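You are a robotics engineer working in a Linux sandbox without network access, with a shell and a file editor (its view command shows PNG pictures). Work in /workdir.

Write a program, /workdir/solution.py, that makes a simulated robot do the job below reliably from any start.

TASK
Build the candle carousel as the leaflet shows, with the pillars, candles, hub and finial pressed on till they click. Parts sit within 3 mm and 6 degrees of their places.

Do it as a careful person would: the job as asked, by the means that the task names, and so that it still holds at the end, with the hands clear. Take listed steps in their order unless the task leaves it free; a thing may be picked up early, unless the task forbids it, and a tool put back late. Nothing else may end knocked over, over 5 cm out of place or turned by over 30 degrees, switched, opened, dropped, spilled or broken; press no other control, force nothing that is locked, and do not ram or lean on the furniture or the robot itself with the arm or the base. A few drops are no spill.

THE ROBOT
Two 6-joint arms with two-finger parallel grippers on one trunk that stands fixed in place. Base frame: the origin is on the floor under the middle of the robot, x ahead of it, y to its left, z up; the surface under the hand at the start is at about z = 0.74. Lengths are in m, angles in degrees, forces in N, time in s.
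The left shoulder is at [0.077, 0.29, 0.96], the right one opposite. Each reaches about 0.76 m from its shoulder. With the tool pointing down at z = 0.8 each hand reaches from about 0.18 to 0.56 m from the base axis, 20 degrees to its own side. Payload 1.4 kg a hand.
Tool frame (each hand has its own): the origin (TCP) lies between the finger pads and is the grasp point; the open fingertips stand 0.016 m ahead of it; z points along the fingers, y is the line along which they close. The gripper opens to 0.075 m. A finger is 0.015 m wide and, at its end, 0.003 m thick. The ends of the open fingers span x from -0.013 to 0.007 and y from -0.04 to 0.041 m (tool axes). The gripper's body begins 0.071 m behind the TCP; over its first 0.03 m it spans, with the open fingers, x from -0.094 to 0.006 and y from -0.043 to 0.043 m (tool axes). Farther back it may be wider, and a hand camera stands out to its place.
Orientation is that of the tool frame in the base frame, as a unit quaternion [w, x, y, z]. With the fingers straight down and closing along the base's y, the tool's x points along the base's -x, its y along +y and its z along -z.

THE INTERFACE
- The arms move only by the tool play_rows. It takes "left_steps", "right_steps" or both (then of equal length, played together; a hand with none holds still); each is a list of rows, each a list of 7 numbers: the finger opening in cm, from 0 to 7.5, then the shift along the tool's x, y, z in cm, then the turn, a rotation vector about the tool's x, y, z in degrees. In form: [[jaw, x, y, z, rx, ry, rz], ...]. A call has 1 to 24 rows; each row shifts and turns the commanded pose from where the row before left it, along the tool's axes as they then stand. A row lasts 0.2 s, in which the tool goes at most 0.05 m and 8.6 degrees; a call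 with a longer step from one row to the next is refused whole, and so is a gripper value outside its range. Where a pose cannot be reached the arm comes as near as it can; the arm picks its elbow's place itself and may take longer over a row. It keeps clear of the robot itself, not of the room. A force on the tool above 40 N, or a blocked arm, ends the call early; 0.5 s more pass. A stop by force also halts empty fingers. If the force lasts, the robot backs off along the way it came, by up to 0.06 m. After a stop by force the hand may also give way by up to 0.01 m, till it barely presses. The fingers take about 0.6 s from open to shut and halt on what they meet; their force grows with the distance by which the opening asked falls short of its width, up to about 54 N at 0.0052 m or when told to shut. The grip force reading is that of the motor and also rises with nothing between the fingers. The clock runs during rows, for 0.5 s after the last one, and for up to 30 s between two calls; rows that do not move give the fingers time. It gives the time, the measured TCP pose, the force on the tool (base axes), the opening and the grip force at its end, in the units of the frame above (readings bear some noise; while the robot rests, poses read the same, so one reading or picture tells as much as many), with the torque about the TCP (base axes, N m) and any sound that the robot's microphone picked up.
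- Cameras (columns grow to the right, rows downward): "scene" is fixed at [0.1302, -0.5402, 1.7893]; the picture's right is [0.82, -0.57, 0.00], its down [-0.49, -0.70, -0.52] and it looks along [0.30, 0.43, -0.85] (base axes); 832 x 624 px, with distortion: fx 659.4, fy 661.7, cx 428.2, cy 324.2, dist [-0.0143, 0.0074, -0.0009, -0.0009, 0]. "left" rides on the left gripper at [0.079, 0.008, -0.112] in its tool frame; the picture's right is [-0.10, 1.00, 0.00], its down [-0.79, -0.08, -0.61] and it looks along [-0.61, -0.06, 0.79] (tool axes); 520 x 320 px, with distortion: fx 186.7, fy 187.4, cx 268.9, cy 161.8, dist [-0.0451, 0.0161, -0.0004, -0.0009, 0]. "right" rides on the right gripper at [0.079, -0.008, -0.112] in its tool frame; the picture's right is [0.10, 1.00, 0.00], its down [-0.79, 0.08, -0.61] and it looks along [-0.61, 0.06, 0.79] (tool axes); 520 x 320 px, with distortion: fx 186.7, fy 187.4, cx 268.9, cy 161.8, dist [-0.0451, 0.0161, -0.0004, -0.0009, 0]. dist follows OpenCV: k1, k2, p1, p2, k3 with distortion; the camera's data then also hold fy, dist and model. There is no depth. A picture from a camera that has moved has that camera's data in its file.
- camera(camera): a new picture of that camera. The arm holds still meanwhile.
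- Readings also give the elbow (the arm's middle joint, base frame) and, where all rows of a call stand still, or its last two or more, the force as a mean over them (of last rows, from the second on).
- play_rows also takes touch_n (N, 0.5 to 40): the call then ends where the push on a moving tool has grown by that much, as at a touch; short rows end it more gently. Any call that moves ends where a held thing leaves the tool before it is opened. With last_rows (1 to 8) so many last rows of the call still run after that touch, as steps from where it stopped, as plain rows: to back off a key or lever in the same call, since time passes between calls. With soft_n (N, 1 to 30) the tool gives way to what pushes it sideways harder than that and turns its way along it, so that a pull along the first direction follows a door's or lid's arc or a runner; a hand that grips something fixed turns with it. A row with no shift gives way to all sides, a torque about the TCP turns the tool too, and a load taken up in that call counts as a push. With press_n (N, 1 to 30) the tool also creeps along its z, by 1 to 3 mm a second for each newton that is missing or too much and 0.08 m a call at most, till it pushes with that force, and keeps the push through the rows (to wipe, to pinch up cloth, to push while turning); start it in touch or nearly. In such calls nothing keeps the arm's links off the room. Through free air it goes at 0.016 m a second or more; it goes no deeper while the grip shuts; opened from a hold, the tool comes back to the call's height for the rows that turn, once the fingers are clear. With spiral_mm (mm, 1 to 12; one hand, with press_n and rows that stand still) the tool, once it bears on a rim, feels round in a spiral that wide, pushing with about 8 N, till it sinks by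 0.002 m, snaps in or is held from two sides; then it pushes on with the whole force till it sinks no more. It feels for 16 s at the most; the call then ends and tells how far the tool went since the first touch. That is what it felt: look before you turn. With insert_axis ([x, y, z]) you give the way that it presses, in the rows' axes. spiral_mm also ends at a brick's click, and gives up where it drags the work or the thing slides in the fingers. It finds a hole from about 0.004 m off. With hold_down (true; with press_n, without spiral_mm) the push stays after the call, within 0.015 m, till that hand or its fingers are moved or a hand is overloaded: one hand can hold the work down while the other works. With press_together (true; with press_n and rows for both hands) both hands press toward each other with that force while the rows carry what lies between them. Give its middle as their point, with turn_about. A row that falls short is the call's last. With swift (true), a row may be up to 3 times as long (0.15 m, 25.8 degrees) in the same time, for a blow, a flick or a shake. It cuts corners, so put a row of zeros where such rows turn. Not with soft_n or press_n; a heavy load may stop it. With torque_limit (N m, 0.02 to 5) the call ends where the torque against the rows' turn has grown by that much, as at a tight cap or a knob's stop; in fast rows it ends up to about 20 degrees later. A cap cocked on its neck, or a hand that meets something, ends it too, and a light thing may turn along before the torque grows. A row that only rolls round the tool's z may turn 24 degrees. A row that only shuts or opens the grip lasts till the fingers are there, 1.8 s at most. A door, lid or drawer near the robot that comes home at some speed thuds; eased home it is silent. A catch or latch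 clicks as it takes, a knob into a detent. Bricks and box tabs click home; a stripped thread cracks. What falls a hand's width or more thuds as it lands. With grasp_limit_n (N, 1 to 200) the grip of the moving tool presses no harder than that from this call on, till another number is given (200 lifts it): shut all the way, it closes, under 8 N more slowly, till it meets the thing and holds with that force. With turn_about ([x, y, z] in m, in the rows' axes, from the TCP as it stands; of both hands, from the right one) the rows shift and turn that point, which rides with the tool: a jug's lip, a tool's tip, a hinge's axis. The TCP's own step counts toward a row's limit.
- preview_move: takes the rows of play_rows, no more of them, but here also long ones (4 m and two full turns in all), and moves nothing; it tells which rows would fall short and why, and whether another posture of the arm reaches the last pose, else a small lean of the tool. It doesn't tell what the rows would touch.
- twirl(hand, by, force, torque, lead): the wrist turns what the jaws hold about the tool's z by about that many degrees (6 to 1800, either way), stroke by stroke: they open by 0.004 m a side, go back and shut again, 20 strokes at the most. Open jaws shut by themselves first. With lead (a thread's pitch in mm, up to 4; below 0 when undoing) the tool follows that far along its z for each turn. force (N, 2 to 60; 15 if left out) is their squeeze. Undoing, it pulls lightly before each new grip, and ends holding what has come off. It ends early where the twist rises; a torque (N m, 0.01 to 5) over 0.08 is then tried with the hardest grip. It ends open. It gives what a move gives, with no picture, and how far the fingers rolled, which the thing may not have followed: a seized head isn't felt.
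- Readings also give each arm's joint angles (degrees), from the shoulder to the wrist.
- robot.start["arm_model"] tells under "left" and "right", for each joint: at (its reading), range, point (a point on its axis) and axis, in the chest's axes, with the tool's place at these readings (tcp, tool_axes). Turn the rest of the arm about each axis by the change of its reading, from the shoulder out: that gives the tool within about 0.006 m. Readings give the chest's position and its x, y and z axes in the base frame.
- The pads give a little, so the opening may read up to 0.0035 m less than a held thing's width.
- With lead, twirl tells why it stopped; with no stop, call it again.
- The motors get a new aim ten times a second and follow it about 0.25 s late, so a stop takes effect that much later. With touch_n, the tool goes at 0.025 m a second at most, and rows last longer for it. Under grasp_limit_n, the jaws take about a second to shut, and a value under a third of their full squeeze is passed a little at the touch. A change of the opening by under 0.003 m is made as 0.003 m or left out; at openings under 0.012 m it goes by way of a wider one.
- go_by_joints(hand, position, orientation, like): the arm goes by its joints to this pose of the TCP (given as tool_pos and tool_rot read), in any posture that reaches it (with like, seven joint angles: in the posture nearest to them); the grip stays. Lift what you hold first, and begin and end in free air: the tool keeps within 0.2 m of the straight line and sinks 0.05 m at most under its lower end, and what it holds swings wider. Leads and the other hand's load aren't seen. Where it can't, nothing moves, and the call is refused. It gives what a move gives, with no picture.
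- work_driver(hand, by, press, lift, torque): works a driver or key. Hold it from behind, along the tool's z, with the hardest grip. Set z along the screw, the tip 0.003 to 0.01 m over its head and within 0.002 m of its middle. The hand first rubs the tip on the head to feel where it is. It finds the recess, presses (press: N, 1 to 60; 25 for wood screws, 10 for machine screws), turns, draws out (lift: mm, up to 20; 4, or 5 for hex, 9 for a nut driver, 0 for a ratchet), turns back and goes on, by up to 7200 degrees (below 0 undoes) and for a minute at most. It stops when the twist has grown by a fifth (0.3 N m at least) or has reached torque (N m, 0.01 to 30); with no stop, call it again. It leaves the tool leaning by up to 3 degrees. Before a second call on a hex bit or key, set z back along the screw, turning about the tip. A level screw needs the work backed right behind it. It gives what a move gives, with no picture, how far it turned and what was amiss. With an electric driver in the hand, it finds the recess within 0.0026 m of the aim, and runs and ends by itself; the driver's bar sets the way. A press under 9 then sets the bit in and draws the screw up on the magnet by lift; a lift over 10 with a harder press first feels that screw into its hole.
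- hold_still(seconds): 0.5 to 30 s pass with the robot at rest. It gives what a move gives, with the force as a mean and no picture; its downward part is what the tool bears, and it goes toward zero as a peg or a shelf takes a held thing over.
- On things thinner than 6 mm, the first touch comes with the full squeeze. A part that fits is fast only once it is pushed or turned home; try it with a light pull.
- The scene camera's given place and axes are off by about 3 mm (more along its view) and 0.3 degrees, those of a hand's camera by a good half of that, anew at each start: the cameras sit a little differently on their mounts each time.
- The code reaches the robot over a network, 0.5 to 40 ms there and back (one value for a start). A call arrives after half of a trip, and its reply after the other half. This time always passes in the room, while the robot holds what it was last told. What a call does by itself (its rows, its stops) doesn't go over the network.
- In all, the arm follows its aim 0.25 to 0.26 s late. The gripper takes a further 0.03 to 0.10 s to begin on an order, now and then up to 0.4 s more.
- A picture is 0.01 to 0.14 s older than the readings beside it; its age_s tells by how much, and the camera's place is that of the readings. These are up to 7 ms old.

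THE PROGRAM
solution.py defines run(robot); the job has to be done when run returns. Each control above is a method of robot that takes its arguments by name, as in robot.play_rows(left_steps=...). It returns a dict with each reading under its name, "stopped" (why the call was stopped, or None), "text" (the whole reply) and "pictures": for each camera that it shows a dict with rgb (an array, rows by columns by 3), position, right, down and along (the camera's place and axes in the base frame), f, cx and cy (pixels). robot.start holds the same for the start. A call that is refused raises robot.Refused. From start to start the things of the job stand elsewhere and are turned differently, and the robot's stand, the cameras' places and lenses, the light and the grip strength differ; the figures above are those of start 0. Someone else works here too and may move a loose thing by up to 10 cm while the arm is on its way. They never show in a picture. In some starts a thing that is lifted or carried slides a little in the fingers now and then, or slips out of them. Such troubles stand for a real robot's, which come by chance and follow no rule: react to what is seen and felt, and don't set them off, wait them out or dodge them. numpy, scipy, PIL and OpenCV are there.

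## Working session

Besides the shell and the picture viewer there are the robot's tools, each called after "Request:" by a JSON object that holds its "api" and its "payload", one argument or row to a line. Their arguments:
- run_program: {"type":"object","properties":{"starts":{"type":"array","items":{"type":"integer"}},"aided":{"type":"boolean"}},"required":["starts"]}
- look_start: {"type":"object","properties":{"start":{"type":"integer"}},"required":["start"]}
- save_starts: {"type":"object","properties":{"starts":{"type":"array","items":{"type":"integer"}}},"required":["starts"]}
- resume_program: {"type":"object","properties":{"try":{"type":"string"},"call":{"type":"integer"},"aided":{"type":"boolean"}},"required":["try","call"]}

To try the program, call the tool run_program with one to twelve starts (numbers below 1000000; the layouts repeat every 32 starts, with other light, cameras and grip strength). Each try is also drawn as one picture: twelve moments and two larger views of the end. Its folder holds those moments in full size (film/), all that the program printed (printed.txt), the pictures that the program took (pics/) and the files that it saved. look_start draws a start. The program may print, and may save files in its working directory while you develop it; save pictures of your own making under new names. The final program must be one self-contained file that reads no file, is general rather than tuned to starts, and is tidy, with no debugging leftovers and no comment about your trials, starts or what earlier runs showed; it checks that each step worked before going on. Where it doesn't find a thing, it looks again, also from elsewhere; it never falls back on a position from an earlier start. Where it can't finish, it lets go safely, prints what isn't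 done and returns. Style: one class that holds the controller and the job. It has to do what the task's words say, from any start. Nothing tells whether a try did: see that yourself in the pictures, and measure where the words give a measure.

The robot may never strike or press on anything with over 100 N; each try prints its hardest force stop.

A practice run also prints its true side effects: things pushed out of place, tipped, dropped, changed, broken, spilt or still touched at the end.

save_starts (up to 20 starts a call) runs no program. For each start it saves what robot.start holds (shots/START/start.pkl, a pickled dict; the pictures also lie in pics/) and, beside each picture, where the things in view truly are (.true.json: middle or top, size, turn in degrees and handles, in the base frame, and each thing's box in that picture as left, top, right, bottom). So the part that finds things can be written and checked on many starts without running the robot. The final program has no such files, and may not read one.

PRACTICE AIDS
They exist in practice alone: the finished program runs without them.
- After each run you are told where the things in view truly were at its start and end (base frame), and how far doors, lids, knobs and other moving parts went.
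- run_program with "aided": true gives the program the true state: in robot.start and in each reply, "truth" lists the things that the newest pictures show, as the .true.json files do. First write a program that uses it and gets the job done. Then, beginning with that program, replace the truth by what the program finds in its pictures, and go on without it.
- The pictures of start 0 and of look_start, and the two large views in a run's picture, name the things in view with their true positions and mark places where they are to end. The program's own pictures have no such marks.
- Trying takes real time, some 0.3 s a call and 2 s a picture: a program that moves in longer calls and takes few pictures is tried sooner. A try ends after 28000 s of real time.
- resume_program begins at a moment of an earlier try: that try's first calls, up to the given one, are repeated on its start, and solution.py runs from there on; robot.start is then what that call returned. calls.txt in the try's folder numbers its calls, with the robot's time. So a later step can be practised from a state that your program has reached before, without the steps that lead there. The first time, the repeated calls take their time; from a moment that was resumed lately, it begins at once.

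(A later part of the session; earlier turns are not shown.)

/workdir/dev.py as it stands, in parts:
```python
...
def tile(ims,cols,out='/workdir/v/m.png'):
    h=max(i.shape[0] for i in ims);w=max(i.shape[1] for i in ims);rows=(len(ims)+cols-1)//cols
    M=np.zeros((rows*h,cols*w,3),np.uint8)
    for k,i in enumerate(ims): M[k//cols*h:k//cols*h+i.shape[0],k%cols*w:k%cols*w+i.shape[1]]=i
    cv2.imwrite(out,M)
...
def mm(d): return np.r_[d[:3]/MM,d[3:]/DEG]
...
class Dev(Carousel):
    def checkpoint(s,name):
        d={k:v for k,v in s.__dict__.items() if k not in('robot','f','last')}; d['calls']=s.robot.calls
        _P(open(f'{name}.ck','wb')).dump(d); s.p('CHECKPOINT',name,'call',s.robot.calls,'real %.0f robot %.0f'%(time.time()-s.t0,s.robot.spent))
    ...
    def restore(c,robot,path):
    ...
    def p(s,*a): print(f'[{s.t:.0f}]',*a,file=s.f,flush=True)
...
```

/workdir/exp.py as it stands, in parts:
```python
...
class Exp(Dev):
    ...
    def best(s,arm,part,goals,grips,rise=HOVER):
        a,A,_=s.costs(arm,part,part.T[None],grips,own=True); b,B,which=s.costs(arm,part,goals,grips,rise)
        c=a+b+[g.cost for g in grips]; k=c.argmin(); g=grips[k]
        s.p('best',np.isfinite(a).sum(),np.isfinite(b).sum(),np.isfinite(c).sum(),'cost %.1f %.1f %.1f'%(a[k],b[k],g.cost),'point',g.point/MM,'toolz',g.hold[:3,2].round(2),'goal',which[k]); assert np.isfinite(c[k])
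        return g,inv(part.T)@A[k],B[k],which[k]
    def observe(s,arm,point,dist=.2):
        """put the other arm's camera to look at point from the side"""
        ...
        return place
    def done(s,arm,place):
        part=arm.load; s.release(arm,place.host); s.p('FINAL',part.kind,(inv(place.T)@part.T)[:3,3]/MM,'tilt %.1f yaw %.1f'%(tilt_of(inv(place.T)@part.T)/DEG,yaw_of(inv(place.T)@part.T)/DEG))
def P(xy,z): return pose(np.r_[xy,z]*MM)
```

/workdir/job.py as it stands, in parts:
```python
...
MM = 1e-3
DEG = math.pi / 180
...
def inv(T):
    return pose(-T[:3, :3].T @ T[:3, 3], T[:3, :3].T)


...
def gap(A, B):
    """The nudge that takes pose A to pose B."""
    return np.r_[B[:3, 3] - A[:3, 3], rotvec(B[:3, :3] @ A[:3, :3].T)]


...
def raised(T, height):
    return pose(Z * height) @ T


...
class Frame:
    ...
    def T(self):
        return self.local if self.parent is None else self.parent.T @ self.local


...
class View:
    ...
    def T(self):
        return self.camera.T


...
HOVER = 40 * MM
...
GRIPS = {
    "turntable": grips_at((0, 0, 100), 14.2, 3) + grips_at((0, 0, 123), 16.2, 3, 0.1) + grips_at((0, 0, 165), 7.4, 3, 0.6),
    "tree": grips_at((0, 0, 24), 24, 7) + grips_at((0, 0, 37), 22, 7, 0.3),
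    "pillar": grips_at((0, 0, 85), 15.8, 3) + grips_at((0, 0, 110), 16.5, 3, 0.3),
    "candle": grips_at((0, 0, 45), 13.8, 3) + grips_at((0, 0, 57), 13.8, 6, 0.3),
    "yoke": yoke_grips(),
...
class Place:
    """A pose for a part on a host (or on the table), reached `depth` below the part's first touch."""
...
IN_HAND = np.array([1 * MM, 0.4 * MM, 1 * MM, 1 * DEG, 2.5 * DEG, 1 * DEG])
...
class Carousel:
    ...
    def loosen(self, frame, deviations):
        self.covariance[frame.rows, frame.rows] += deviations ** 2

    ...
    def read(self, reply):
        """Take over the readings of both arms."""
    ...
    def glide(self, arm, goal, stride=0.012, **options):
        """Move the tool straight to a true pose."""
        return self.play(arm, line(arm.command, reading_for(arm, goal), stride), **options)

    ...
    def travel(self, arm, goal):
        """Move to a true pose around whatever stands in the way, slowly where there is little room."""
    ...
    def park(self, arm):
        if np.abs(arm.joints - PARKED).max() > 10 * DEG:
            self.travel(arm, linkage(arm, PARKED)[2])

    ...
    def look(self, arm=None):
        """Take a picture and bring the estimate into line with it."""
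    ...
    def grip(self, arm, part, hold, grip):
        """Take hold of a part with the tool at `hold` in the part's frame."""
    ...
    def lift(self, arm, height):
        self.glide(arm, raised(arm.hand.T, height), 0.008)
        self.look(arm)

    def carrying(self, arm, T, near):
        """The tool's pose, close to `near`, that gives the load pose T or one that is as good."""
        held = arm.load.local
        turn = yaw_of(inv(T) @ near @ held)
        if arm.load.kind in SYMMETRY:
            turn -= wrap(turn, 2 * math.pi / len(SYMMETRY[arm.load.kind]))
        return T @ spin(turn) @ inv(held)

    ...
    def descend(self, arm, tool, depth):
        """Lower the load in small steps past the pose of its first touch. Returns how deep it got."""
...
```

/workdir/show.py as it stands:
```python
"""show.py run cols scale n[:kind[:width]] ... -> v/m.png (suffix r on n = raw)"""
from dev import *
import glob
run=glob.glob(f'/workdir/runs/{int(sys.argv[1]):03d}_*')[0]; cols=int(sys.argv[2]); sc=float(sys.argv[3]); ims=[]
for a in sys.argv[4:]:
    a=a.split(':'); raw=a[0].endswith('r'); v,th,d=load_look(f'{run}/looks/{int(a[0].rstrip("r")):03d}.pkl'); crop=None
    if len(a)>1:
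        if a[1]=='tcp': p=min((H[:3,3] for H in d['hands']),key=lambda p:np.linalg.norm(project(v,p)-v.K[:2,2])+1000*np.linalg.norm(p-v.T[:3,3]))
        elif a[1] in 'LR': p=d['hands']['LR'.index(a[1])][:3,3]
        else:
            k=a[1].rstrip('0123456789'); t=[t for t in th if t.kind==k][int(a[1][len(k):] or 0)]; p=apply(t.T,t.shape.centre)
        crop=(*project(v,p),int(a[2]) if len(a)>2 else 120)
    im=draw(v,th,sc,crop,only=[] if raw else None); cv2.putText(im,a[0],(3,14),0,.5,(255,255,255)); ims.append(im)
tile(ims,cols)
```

```bash
cd /workdir && cat runs/030_start0/log.txt | cut -c1-200
```

```text
[258] LOOK 57 scene moved [ 0.   0.3  0.7 -0.   0.  -0. ] 1.65s 
[258] ===== hub
[258] best 10 14 6 cost 0.4 0.0 0.0 point [ 0.  0. 20.] toolz [ 0.6  0.  -0.8] goal 0
[264] LOOK 58 left moved [ 0.2 -0.1 -0.8  0.   0.2  0.1] 1.58s turn 0.52/249
[266] LOOK 59 left moved [-0.3 -0.6 -0.1 -0.1  0.  -0.2] 0.91s hub 0.44/192 turn 0.52/172
[268] width 54.699999999999996
[270] LOOK 60 left moved [-0.5 -0.6 -1.   0.1  0.1 -0. ] 1.05s hub 0.41/168
[270] in hand [-0.   0.2 -0.1  0.2 -0.3 -0.2]
[274] LOOK 61 left moved [ 0.4  0.4  0.8  0.1  0.2 -0.2] 1.37s hub 0.93/150 turn 0.14/60
[276] LOOK 62 left moved [-0.3 -0.9 -0.1 -0.   0.  -0.2] 0.85s pill 0.53/26 hub 0.91/152 turn 0.34/88
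[276]    down [-1.7 -0.8  9.4] lag [ 1.1 -0.3 -0.6] 0.0
[277]    down [-0.7 -0.3  8.7] lag [ 2.3  0.3 -0.6] 0.0
[278]    down [ 0.4 -0.1  8.3] lag [ 2.8  0.5 -0.6] 0.0
[278]    down [ 0.9 -0.1  6.2] lag [ 2.5  0.5 -2.1] 0.0
[279]    down [0.9 0.5 3.6] lag [ 1.9  0.6 -2.1] 0.0
[280]    down [0.5 0.3 1. ] lag [ 1.3  0.3 -2.1] 0.0
[281]    down [ 2.6 -0.6  0.2] lag [ 1.3  0.3 -2.1] 0.0
[281]    down [ 2.6 -0.6  0.3] lag [ 1.3  0.3 -2.1] 0.0
[282]    down [ 2.3  0.  -0.3] lag [ 1.3  0.3 -2.1] 1.1
[283]    down [ 2.2 -0.8 -0.2] lag [ 1.3  0.3 -2.1] 2.2
[284]    down [ 2.5 -0.  -0.6] lag [ 1.3  0.3 -2.1] 3.3000000000000003
[286] LOOK 63 left moved [ 0.3  0.4 -0.   0.2 -0.1  0.2] 0.78s hub 0.89/154
[286]    down [ 0.8 -3.   7.9] lag [0.7 0.1 1.1] 0.0
[288]    down [-2.3  1.8  1.6] lag [0.2 2.2 1.1] 0.0
[288]    down [ 1.  -0.2  0.8] lag [0.2 2.2 1.1] 0.0
[289]    down [ 2.1 -0.   0.3] lag [0.2 2.2 1.1] 0.0
[290]    down [ 2.5  0.5 -0.2] lag [0.2 2.2 1.1] 1.1
[291]    down [ 2.   0.9 -0.4] lag [0.2 2.2 1.1] 2.2
[292]    down [ 1.6  1.1 -0.7] lag [0.2 2.2 1.1] 3.3000000000000003
[294] LOOK 64 left moved [ 0.2 -0.3  0.6 -0.1  0.   0. ] 0.80s hub 0.89/153
[294]    down [-0.9  1.5  9.1] lag [ 1.6 -1.   0.5] 0.0
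[295]    down [-0.5 -0.7  7.2] lag [ 2.2 -2.1  0.5] 0.0
[296]    down [ 1.  -0.7  7.9] lag [ 2.6 -1.6  0.5] 0.0
[297]    down [ 0.4 -0.3  6.5] lag [ 1.9 -1.1 -1. ] 0.0
[297]    down [0.1 0.1 3.7] lag [ 1.6 -0.9 -1. ] 0.0
[298]    down [-0.3 -0.6  1.2] lag [ 1.5 -1.  -1. ] 0.0
[299]    down [ 0.9 -0.7  0.6] lag [ 1.5 -1.  -1. ] 0.0
[300]    down [2.3 0.1 0.3] lag [ 1.5 -1.  -1. ] 1.1
[301]    down [ 1.5 -1.4 -0.3] lag [ 1.5 -1.  -1. ] 2.2
[302]    down [ 2.  -0.4 -0. ] lag [ 1.5 -1.  -1. ] 1.1
[303]    down [ 1.7 -0.5 -0.3] lag [ 1.5 -1.  -1. ] 2.2
[304]    down [ 1.7 -0.5 -0.4] lag [ 1.5 -1.  -1. ] 3.3000000000000003
[307] LOOK 65 left moved [-0.5 -0.4  0.1 -0.1  0.  -0.2] 0.67s hub 0.92/151 turn 0.54/92
[307]    down [-2.8 -2.3  8.6] lag [ 0.2 -0.3  0.6] 0.0
[308]    down [-0.9  2.2  5.8] lag [2.2 1.4 0.6] 0.0
[309]    down [-0.3  1.8  3.6] lag [ 2.8 -0.2  0.6] 0.0
[310]    down [1.2 1.6 2.4] lag [ 3.  -1.5  0.6] 0.0
[310]    down [ 1.7 -0.1  1.7] lag [ 3.  -1.5  0.6] 0.0
[311]    down [ 2.1 -0.2  1.4] lag [ 3.  -1.5  0.6] 0.0
[312]    down [ 2.2 -0.4  0.5] lag [ 3.  -1.5  0.6] 1.1
[313]    down [ 2.3 -0.6  0.7] lag [ 3.  -1.5  0.6] 0.55
[314]    down [ 3.1 -0.7  0.3] lag [ 3.  -1.5  0.6] 1.6500000000000001
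[315]    down [ 3.2 -0.2  0.3] lag [ 3.  -1.5  0.6] 2.75
[316]    down [ 2.8 -1.1 -0.2] lag [ 3.  -1.5  0.6] 3.85
[319] LOOK 66 left moved [ 0.5  0.4  0.3  0.1 -0.2  0.2] 1.17s hub 0.91/150
[319]    down [3.7 1.6 6.5] lag [ 1.1 -0.9  2.9] 0.0
[320]    down [-3.7 -1.6  2.6] lag [-1.5 -2.   2.9] 0.0
[321]    down [-1.  -0.8  2.9] lag [ 1.1 -0.9  2.9] 0.0
[322]    down [-0.7  0.   2.5] lag [ 1.8 -0.3  1.4] 0.0
[322]    down [-0.3 -0.1  0.7] lag [ 2.3 -0.4 -0.1] 0.0
[323]    down [ 0.9 -0.8  0.7] lag [ 2.3 -0.4 -0.1] 0.0
[324]    down [ 1.  -1.   0.3] lag [ 2.3 -0.4 -0.1] 1.1
[325]    down [ 2.2 -0.9 -0. ] lag [ 2.3 -0.4 -0.1] 2.2
[326]    down [ 1.9 -1.1 -0.2] lag [ 2.3 -0.4 -0.1] 3.3000000000000003
[329] LOOK 67 left moved [-0.4 -0.4 -0.3  0.   0.2 -0.3] 0.96s hub 0.90/150
[329]    down [-2.7 -0.7  9.1] lag [ 0.9  0.4 -0.3] 0.0
[330]    down [0.1 1.8 5.4] lag [ 2.8  0.9 -0.3] 0.0
[331]    down [1.8 0.1 5.4] lag [ 2.8 -0.4 -0.3] 0.0
[332]    down [0.6 0.6 2.4] lag [ 1.5 -0.5 -1.8] 0.0
[332]    down [ 1.5 -0.1  0.2] lag [ 1.5 -0.5 -1.8] 0.0
[333]    down [ 3.  -0.7  0.2] lag [ 1.5 -0.5 -1.8] 0.0
[334]    down [ 3.  -1.1 -0.2] lag [ 1.5 -0.5 -1.8] 1.1
[335]    down [ 2.8  0.2 -0.5] lag [ 1.5 -0.5 -1.8] 2.2
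[336]    down [ 2.4 -0.8 -0.7] lag [ 1.5 -0.5 -1.8] 3.3000000000000003
[339] LOOK 68 left moved [0.1 0.  0.  0.1 0.  0. ] 1.36s hub 0.92/150
[339]    down [-0.6 -1.6  5.6] lag [ 0.9 -0.6  3.4] 0.0
[340]    down [0.3 0.2 4.4] lag [1.3 0.6 3.4] 0.0
[341]    down [0.5 0.5 4.5] lag [1.1 0.4 3.4] 0.0
[342]    down [0.2 0.2 3.5] lag [0.7 0.1 1.9] 0.0
[342]    down [-0.5  0.3  2.4] lag [ 0.5 -0.   1.9] 0.0
[343]    down [-0.5 -0.1  0.5] lag [ 0.5 -0.   1.9] 0.0
[344]    down [ 0.4 -0.1  0.2] lag [ 0.5 -0.   1.9] 0.0
[345]    down [ 1.  -0.4 -0.2] lag [ 0.5 -0.   1.9] 1.1
[346]    down [ 1.4 -0.3 -0.6] lag [ 0.5 -0.   1.9] 2.2
[347]    down [ 0.2 -0.6 -1. ] lag [ 0.5 -0.   1.9] 3.3000000000000003
[350] LOOK 69 left moved [-0.   0.1  0.1 -0.  -0.   0. ] 0.62s hub 0.92/148
[350]    down [ 1.   4.7 10. ] lag [ 0.7 -1.4 -0.9] 0.0
[351]    down [-2.4 -3.   6.9] lag [-0.1 -4.7 -0.9] 0.0
[352]    down [-0.3 -2.3  6.5] lag [ 1.6 -2.6 -0.9] 0.0
[352]    down [ 0.4 -1.3  4.9] lag [ 1.8 -1.  -2.4] 0.0
[353]    down [0.4 0.3 2. ] lag [ 1.6 -0.1 -2.4] 0.0
[354]    down [ 1.4 -0.5 -0. ] lag [ 1.6 -0.1 -2.4] 0.0
[355]    down [ 2.5 -0.7  0.2] lag [ 1.6 -0.1 -2.4] 0.0
[356]    down [ 2.2 -1.   0.1] lag [ 1.6 -0.1 -2.4] 1.1
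[356]    down [ 2.  -0.9 -0.2] lag [ 1.6 -0.1 -2.4] 2.2
[357]    down [ 1.7 -1.1 -0.6] lag [ 1.6 -0.1 -2.4] 3.3000000000000003
[361] LOOK 70 left moved [-0.2 -0.3 -0.1  0.   0.  -0.1] 0.72s hub 0.92/150
[361]    down [-4.5 -2.8  8.5] lag [1.6 0.4 0.4] 0.0
[362]    down [1.6 3.8 5.7] lag [4.8 2.3 0.4] 0.0
[363]    down [2.3 1.7 5.6] lag [ 3.7 -0.3  0.4] 0.0
[363]    down [1.5 0.1 4.2] lag [ 2.1 -1.5 -1.1] 0.0
[364]    down [-0.2 -0.5  0.7] lag [ 1.  -1.6 -1.1] 0.0
[365]    down [ 1.9 -0.8  0.3] lag [ 1.  -1.6 -1.1] 0.0
[366]    down [ 2.  -1.  -0.3] lag [ 1.  -1.6 -1.1] 1.1
[367]    down [ 1.8 -0.9 -0.4] lag [ 1.  -1.6 -1.1] 2.2
[368]    down [ 1.7 -1.2 -0.7] lag [ 1.  -1.6 -1.1] 3.3000000000000003
[370] LOOK 71 left moved [ 0.   0.2 -0.4  0.   0.2  0.1] 0.77s hub 0.91/150
[370]    down [2.5 2.  6.1] lag [ 0.9 -2.4  2.5] 0.0
[371]    down [-2.5 -2.5  2.8] lag [-0.9 -3.8  2.5] 0.0
[372]    down [-1.  -1.   1.5] lag [ 0.9 -2.   2.5] 0.0
[373]    down [-0.6 -1.6  0.1] lag [ 0.9 -2.   2.5] 0.0
[373]    down [-0.3 -2.3 -0.3] lag [ 0.9 -2.   2.5] 0.0
[374]    down [ 0.1 -2.3 -0.6] lag [ 0.9 -2.   2.5] 1.1
[375]    down [ 0.7 -2.2 -0.7] lag [ 0.9 -2.   2.5] 2.2
[376]    down [ 0.8 -2.2 -0.8] lag [ 0.9 -2.   2.5] 3.3000000000000003
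[379] LOOK 72 left moved [-0.  -0.2  0.5 -0.  -0.1 -0.2] 0.78s hub 0.92/148
[379]    down [-3.   2.5 10.8] lag [ 0.9  0.3 -1.4] 0.0
[380]    down [0.3 0.  5.6] lag [ 3.  -1.5 -1.4] 0.0
[381]    down [ 1.7 -0.4  4.2] lag [ 2.8 -1.5 -1.4] 0.0
[382]    down [ 0.4 -0.3  2.3] lag [ 1.6 -1.2 -1.4] 0.0
[382]    down [ 1.  -0.6  0.4] lag [ 1.6 -1.2 -1.4] 0.0
[383]    down [ 2.1 -1.5  0.5] lag [ 1.6 -1.2 -1.4] 0.0
[384]    down [ 2.  -1.1  0.3] lag [ 1.6 -1.2 -1.4] 1.1
[385]    down [ 2.  -0.6 -0.2] lag [ 1.6 -1.2 -1.4] 2.2
[386]    down [ 1.9 -0.9 -0.6] lag [ 1.6 -1.2 -1.4] 3.3000000000000003
[389] LOOK 73 left moved [-0.1  0.1 -0.   0.  -0.   0. ] 0.72s hub 0.89/152
[389]    down [-1.2 -4.7  5.5] lag [0.7 1.3 3.5] 0.0
[391]    down [1.5 4.3 4.5] lag [1.5 4.6 3.5] 0.0
[391]    down [0.2 3.2 1.9] lag [0.5 1.6 3.5] 0.0
[392]    down [0.1 2.6 0.8] lag [0.5 1.6 3.5] 0.0
[393]    down [1.1 2.3 0.6] lag [0.5 1.6 3.5] 0.0
[394]    down [0.8 3.  0.3] lag [0.5 1.6 3.5] 1.1
[395]    down [-0.   2.1 -0.2] lag [0.5 1.6 3.5] 2.2
[396]    down [ 0.2  2.8 -0.6] lag [0.5 1.6 3.5] 3.3000000000000003
[399] LOOK 74 left moved [0.1 0.4 0.1 0.  0.1 0.2] 0.56s hub 0.91/150
[399]    down [2.5 3.3 8.8] lag [ 0.6 -0.4  0.3] 0.0
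[400]    down [-2.5 -2.6  6.5] lag [-1.2 -2.8  0.3] 0.0
[401]    down [-1.4 -0.9  5.7] lag [ 0.5 -1.   0.3] 0.0
[401]    down [-1.  -0.4  4.8] lag [ 1.5 -0.3  0.3] 0.0
[402]    down [-0.3 -0.2  4.5] lag [ 2.2 -0.   0.3] 0.0
[403]    down [1.3 0.3 3. ] lag [ 2.3  0.1 -1.2] 0.0
[404]    down [0.3 0.1 0.2] lag [ 1.5 -0.1 -1.2] 0.0
[404]    down [ 2.1 -0.6  0.4] lag [ 1.5 -0.1 -1.2] 0.0
[405]    down [ 1.9 -0.9 -0.4] lag [ 1.5 -0.1 -1.2] 1.1
[406]    down [ 2.6 -0.3 -0. ] lag [ 1.5 -0.1 -1.2] 0.55
[407]    down [ 2.1 -0.8 -0.2] lag [ 1.5 -0.1 -1.2] 1.6500000000000001
[408]    down [ 2.2  0.2 -0.7] lag [ 1.5 -0.1 -1.2] 2.75
[409]    down [ 2.1 -0.  -1.1] lag [ 1.5 -0.1 -1.2] 3.85
[412] LOOK 75 left moved [-0.1 -0.6  0.1 -0.1 -0.  -0.3] 0.74s hub 0.90/153
[412]    down [-6.9 -1.5  8. ] lag [2.6 1.  1.2] 0.0
[413]    down [4.6 2.7 6. ] lag [7.4 2.  1.2] 0.0
[414]    down [4.1 1.3 6.1] lag [4.2 0.1 1.2] 0.0
[415]    down [1.  0.6 1.1] lag [ 1.3 -0.8 -0.3] 0.0
[416]    down [4.9 0.5 1.1] lag [ 1.3 -0.8 -0.3] 0.0
[417]    down [ 3.9 -0.5  0.5] lag [ 1.3 -0.8 -0.3] 1.1
[418]    down [ 3.6 -0.8  0.2] lag [ 1.3 -0.8 -0.3] 2.2
[418]    down [ 3.5 -0.7 -0.1] lag [ 1.3 -0.8 -0.3] 3.3000000000000003
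[422] LOOK 76 left moved [ 0.1  0.4 -0.1  0.1  0.   0.2] 0.79s hub 0.89/151
[422]    down [ 2.9 -0.9  6. ] lag [ 0.3 -1.1  2.9] 0.0
[423]    down [-2.3  0.9  3.8] lag [-1.8 -0.5  2.9] 0.0
[424]    down [-1.   1.   3.7] lag [-0.1 -1.1  2.9] 0.0
[424]    down [-0.   0.2  4.3] lag [ 0.6 -1.8  1.4] 0.0
[425]    down [-0.2  0.1  2.5] lag [ 0.6 -1.9 -0.1] 0.0
[426]    down [-0.3 -0.6  1.6] lag [ 0.8 -2.  -0.1] 0.0
[427]    down [ 0.4 -0.8  0.9] lag [ 0.8 -2.  -0.1] 0.0
[427]    down [ 0.4 -0.7  0.9] lag [ 0.8 -2.  -0.1] 0.0
[428]    down [ 1.6 -1.8 -0.1] lag [ 0.8 -2.  -0.1] 1.1
[429]    down [ 2.2 -0.4 -0. ] lag [ 0.8 -2.  -0.1] 0.55
[430]    down [ 1.5 -1.6 -0.4] lag [ 0.8 -2.  -0.1] 1.6500000000000001
[431]    down [ 2.1 -0.6 -0.7] lag [ 0.8 -2.  -0.1] 2.75
[432]    down [ 1.4 -0.8 -1. ] lag [ 0.8 -2.  -0.1] 3.85
[434] LOOK 77 left moved [ 0.4  0.1  1.   0.  -0.   0.1] 0.74s hub 0.90/150
[434]    down [-0.6  5.4 10. ] lag [ 1.1 -0.8 -0. ] 0.0
[436]    down [ 0.2 -2.1  5.8] lag [ 1.5 -4.6 -0. ] 0.0
[436]    down [ 1.2 -1.8  5.4] lag [ 1.4 -3.1 -0. ] 0.0
[437]    down [-0.2 -0.8  1.5] lag [ 0.5 -1.8 -1.5] 0.0
[438]    down [ 2.6 -2.   0.8] lag [ 0.5 -1.8 -1.5] 0.0
[438]    down [ 2.4 -2.1  1. ] lag [ 0.5 -1.8 -1.5] 0.0
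[439]    down [ 2.1 -2.8  0.6] lag [ 0.5 -1.8 -1.5] 1.1
[440]    down [ 2.5 -0.8  0.3] lag [ 0.5 -1.8 -1.5] 2.2
[441]    down [ 2.  -1.2  0.1] lag [ 0.5 -1.8 -1.5] 3.3000000000000003
[444] LOOK 78 left moved [-0.7 -0.5 -0.5 -0.1  0.1 -0.3] 0.71s hub 0.90/151
[444]    down [-5.5 -4.1  5.4] lag [ 1.6 -0.2  3.1] 0.0
[446]    down [2.1 2.7 5.9] lag [5.4 2.7 3.1] 0.0
[447]    down [2.2 2.1 5.9] lag [4.  0.8 1.6] 0.0
[447]    down [1.6 0.6 4.6] lag [ 2.5 -0.6  0.1] 0.0
[448]    down [0.7 0.5 3.1] lag [ 1.4 -1.   0.1] 0.0
[449]    down [-0.1 -0.8  0.8] lag [ 0.9 -1.4  0.1] 0.0
[450]    down [ 2.1 -1.7  0.4] lag [ 0.9 -1.4  0.1] 0.0
[450]    down [ 2.1 -1.   0.2] lag [ 0.9 -1.4  0.1] 1.1
[451]    down [ 1.1 -1.  -0.1] lag [ 0.9 -1.4  0.1] 2.2
[452]    down [ 1.5 -0.3 -0.5] lag [ 0.9 -1.4  0.1] 3.3000000000000003
[455] LOOK 79 left moved [ 0.2  0.3 -0.   0.1  0.   0.1] 0.68s hub 0.90/151
[455]    down [ 4.1  2.2 10.2] lag [ 0.9 -1.2 -1.2] 0.0
[456]    down [-3.6 -0.7  4.3] lag [-1.9 -2.8 -1.2] 0.0
[457]    down [-1.2 -1.8  3.4] lag [ 0.6 -2.3 -1.2] 0.0
[458]    down [-0.9 -1.2  2.2] lag [ 1.5 -1.1 -1.2] 0.0
[459]    down [ 0.1 -1.5  0.9] lag [ 1.5 -1.1 -1.2] 0.0
[460]    down [ 0.7 -1.7 -0.2] lag [ 1.5 -1.1 -1.2] 0.0
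[460]    down [ 0.7 -1.7 -0.2] lag [ 1.5 -1.1 -1.2] 0.0
[461]    down [ 1.2 -2.4 -0.5] lag [ 1.5 -1.1 -1.2] 1.1
[462]    down [ 1.5 -2.6 -0.6] lag [ 1.5 -1.1 -1.2] 2.2
[463]    down [ 1.8 -2.1 -1.1] lag [ 1.5 -1.1 -1.2] 3.3000000000000003
```

```bash
cd /workdir && python3 - <<'EOF'
s=open('exp.py').read()
s=s.replace("    def done(","""    def fetch(s,arm,name,places,pick=lambda g:True,lift=.04):
        part=s.W[name]; s.p('=====',name)
        g,G,tool,k=s.best(arm,part,np.array([p.T for p in places]),[g for g in GRIPS[part.kind] if pick(g)],HOVER+places[0].depth); place=places[k]
        s.grip(arm,part,G,g); s.p('width',arm.opening/MM); s.lift(arm,lift); s.tool=tool; s.p('in hand',mm(gap(part.anchor,part.local)))
        s.mouth=Place(place.host,raised(place.at,place.depth)); s.place=place
        s.travel(arm,s.carrying(arm,raised(s.mouth.T,.025),tool)); s.loosen(part,IN_HAND); s.look(arm)
    def done(""")
open('exp.py','w').write(s)
EOF
cat > solution.py <<'EOF'
import sys; sys.path.insert(0,'/workdir')
from exp import *
def run(robot):
    s=Exp.restore(robot,'/workdir/runs/027_start0/yoke.ck')
    R,L=s.R,s.L; W=s.W; base=W['base']; tt=W['turntable']; s.verbose=False; s.clicks=0
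    s.park(R); s.look()
    s.fetch(L,'hub',[Place(tt,P((0,0),187),.012,True)])
    s.glide(L,s.carrying(L,raised(s.mouth.T,.009),s.tool),.006); s.look(L)
    off=lambda:s.p('OFFSET',(W['hub'].T[:3,3]-s.mouth.T[:3,3])/MM,'rod-yoke',(inv(W['yoke'].T)@s.mouth.T)[:3,3]/MM,'tilt',(W['hub'].T[:2,2])/DEG,tt.T[:2,2]/DEG)
    off(); s.observe(L,s.mouth.T[:3,3]); s.look(R); off(); s.look(R); off(); s.look(L); off()
    s.checkpoint('hover')
    s.descend(L,s.carrying(L,s.mouth.T,s.tool),.015); off(); s.look(R); off()
EOF
python3 mock.py runs/027_start0/yoke.ck
```

```text
mock ok 21 31.899999999999995 4.362349510192871
```

Request:
{"api": "resume_program", "payload": {
  "try": "027_start0",
  "call": 193,
  "aided": true
}}

```text
start 0: the program ran to its end; ended at 290 s after 31 calls; force stops 0; side effects: carousel hub is still touched; picture: runs/031_start0/film.png
truly, at the start (base frame, m): carousel base middle [0.504, 0.101, 0.756], turned -93.0 degrees; turntable middle [0.311, -0.35, 0.83], turned -70.0 degrees; fir tree middle [0.485, -0.121, 0.771], turned -172.0 degrees; fir tree middle [0.272, 0.006, 0.771], turned 43.0 degrees; fir tree middle [0.299, -0.045, 0.771], turned -175.0 degrees; three-armed yoke middle [0.622, -0.37, 0.752], turned -167.0 degrees; vane middle [0.405, 0.566, 0.747], turned 64.0 degrees; vane middle [0.381, 0.321, 0.752], turned 61.0 degrees; vane middle [0.593, 0.293, 0.747], turned 10.0 degrees; vane middle [0.642, 0.541, 0.747], turned -177.0 degrees; vane middle [0.54, 0.39, 0.767], turned 0.0 degrees; vane middle [0.705, 0.375, 0.747], turned -95.0 degrees; pillar middle [0.428, -0.088, 0.825], turned -92.0 degrees; candle middle [0.373, -0.086, 0.783], turned -92.0 degrees; pillar middle [0.426, -0.14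, 0.825], turned -92.0 degrees; candle middle [0.371, -0.138, 0.783], turned -92.0 degrees
truly, at the end (base frame, m): carousel base middle [0.504, 0.101, 0.756], turned -92.0 degrees; turntable middle [0.505, 0.1, 0.844], turned 55.0 degrees; fir tree middle [0.474, 0.086, 0.801], turned 124.0 degrees; three-armed yoke middle [0.523, 0.1, 0.901], turned -92.0 degrees; vane middle [0.405, 0.566, 0.747], turned 64.0 degrees; vane middle [0.381, 0.321, 0.752], turned 61.0 degrees; vane middle [0.593, 0.293, 0.747], turned 10.0 degrees; vane middle [0.642, 0.541, 0.747], turned -177.0 degrees; vane middle [0.54, 0.39, 0.767], turned 0.0 degrees; vane middle [0.705, 0.375, 0.747], turned -95.0 degrees; pillar middle [0.577, 0.098, 0.823], turned -44.0 degrees; candle middle [0.407, 0.105, 0.797], turned -78.0 degrees; pillar middle [0.47, 0.166, 0.823], turned -62.0 degrees; candle middle [0.369, -0.139, 0.783], turned -92.0 degrees; pillar middle [0.466, 0.039, 0.823], turned -78.0 degrees; candle middle [0.367, -0.191, 0.783], turned -92.0 degrees
```

```bash
cd /workdir && tail -n +7 runs/031_start0/log.txt | cut -c1-200; python3 show.py 31 2 6 63r:hub:95 63:hub:95 66r:hub:95 66:hub:95
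```

```text
[270] LOOK 60 left moved [-0.7 -0.7 -0.5  0.   0.  -0.1] 0.86s hub 0.42/166
[270] in hand [ 0.1  0.1 -0.2  0.2 -0.5 -0.2]
[274] LOOK 61 left moved [ 0.6 -0.   0.3  0.1  0.2 -0.2] 1.02s hub 0.93/149 turn 0.25/73
[275] LOOK 62 left moved [ 0.   0.6 -0.2  0.1  0.1 -0. ] 0.71s hub 0.86/159 turn 0.40/98
[275] OFFSET [-1.4  0.3  5. ] rod-yoke [ 2.4 -5.1 55.8] tilt [-1.1 -1.6] [-1.5 -1. ]
[275] observe 1.5096206116855815
[280] LOOK 63 right moved [ 0.4 -0.9  0.7 -0.1  0.1 -0.2] 0.98s cand 0.38/23
[280] OFFSET [-1.6  0.4  4.6] rod-yoke [ 2.6 -4.7 55.8] tilt [-1.1 -1.6] [-1.5 -1. ]
[280] LOOK 64 right moved [-0.1 -0.2  0.1 -0.   0.  -0. ] 1.06s cand 0.43/23
[280] OFFSET [-1.8  0.4  4.5] rod-yoke [ 2.7 -4.3 55.8] tilt [-1.1 -1.7] [-1.5 -1. ]
[280] LOOK 65 left moved [-0.  -0.   0.1 -0.  -0.   0. ] 0.87s hub 0.86/153 turn 0.39/95
[280] OFFSET [-1.8  0.4  4.6] rod-yoke [ 2.8 -4.3 55.7] tilt [-1.1 -1.7] [-1.5 -0.9]
[280] CHECKPOINT hover call 212 real 18 robot 14
[280]    down [-1.8  0.4  4.6] lag [1.3 0.5 3.8] 0.0
[282]    down [-0.4  1.2  5. ] lag [2.6 0.3 3.8] 0.0
[283]    down [-0.7 -0.2  4.1] lag [ 2.9 -0.6  2.3] 0.0
[284]    down [1.2 0.7 5.3] lag [ 3.3 -0.4  2.3] 0.0
[284]    down [1.5 0.7 5. ] lag [ 2.5 -0.9  0.8] 0.0
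[285]    down [ 1.6 -0.2  4.9] lag [ 1.5 -1.4 -0.7] 0.0
[286]    down [-0.  -0.1  1.1] lag [ 0.4 -1.3 -2.2] 0.0
[287]    down [ 2.1 -1.2 -0.6] lag [ 0.4 -1.3 -2.2] 0.0
[288]    down [ 2.6 -1.2 -0.7] lag [ 0.4 -1.3 -2.2] 0.0
[288]    down [ 2.5 -1.1 -0.8] lag [ 0.4 -1.3 -2.2] 1.1
[289]    down [ 2.2 -2.  -0.7] lag [ 0.4 -1.3 -2.2] 2.2
[290]    down [ 2.2 -1.2 -1.3] lag [ 0.4 -1.3 -2.2] 3.3000000000000003
[290] OFFSET [ 2.2 -1.2 -1.3] rod-yoke [ 2.8 -4.3 55.7] tilt [-2.1 -0.9] [-1.5 -0.9]
[290] LOOK 66 right moved [-0.1  0.1  0.   0.1 -0.   0. ] 0.82s cand 0.45/24 turn 0.27/49
[290] OFFSET [ 2.3 -1.2 -1. ] rod-yoke [ 2.8 -4.2 55.7] tilt [-2.2 -0.9] [-1.4 -1. ]
```

View /workdir/v/m.png

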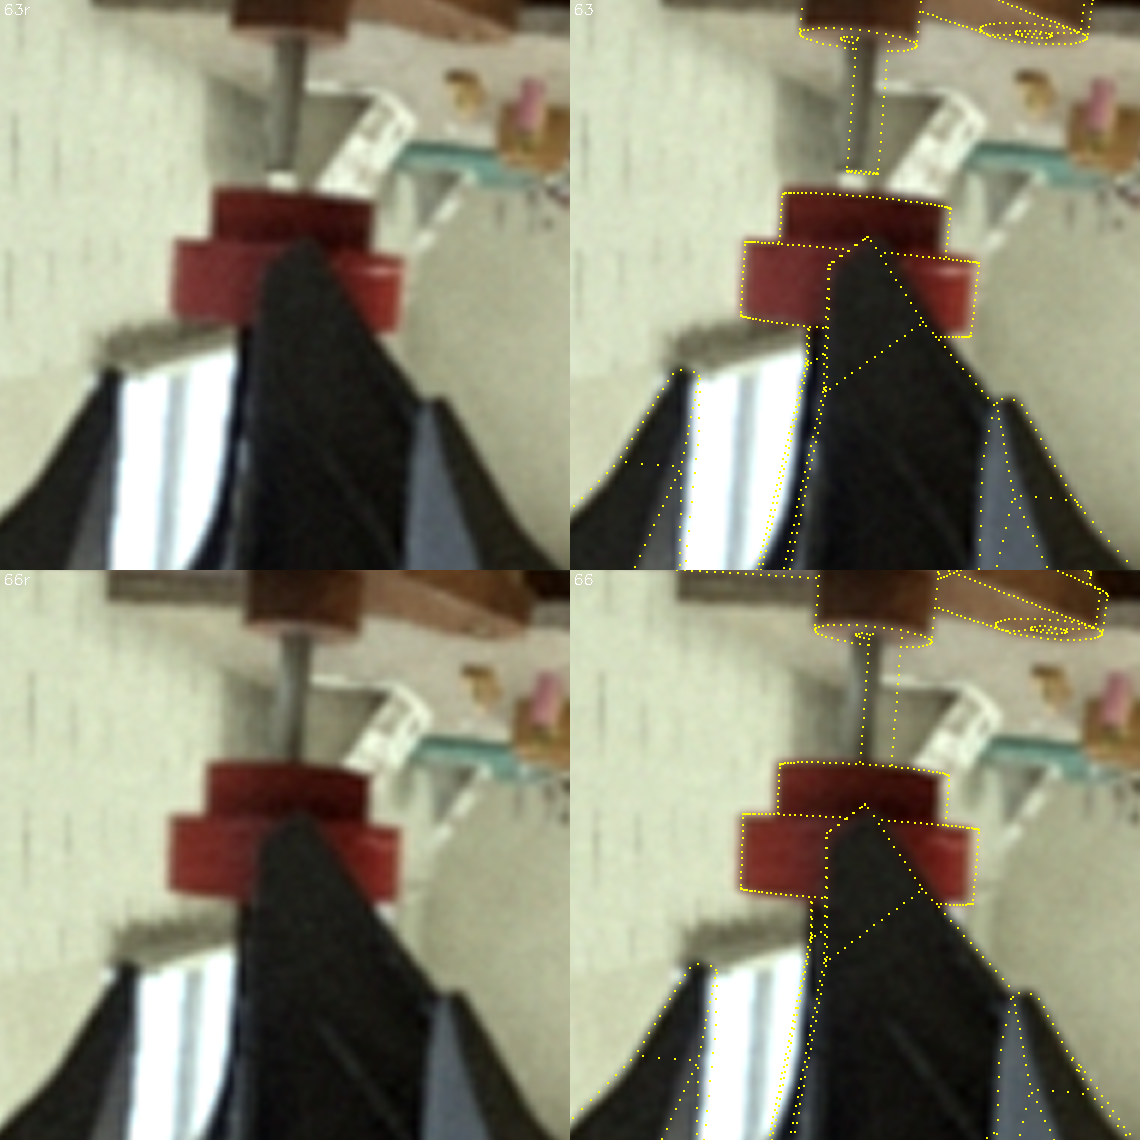

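```bash
cd /workdir; python3 prof.py tree -2 66 20 6 4 23 29 31 && cp v/m.png v/a.png; python3 prof.py finial -4 52 16 7 5 16 23 27 29 && cp v/m.png v/b.png; python3 prof.py turntable 105 150 16 7 5 16 23 27 && cp v/m.png v/c.png; python3 - <<'EOF'
from dev import *
tile([cv2.imread(f'v/{n}.png') for n in 'abc'],1)
EOF
```

```text
[(np.float64(0.39), 'ns/023_start0/looks/022.pkl'), (np.float64(0.4), 'ns/023_start0/looks/023.pkl'), (np.float64(0.4), 'ns/023_start0/looks/024.pkl'), (np.float64(0.4), 'ns/023_start0/looks/021.pkl')]
[(np.float64(0.75), 'ns/016_start0/looks/006.pkl'), (np.float64(1.06), 'ns/016_start0/looks/008.pkl'), (np.float64(1.32), 'ns/029_start0/looks/060.pkl'), (np.float64(1.42), 'ns/029_start0/looks/058.pkl'), (np.float64(1.45), 'ns/016_start0/looks/001.pkl')]
[(np.float64(0.12), 'ns/023_start0/looks/030.pkl'), (np.float64(0.13), 'ns/023_start0/looks/029.pkl'), (np.float64(0.13), 'ns/016_start0/looks/023.pkl'), (np.float64(0.13), 'ns/016_start0/looks/024.pkl'), (np.float64(0.13), 'ns/023_start0/looks/036.pkl')]
```

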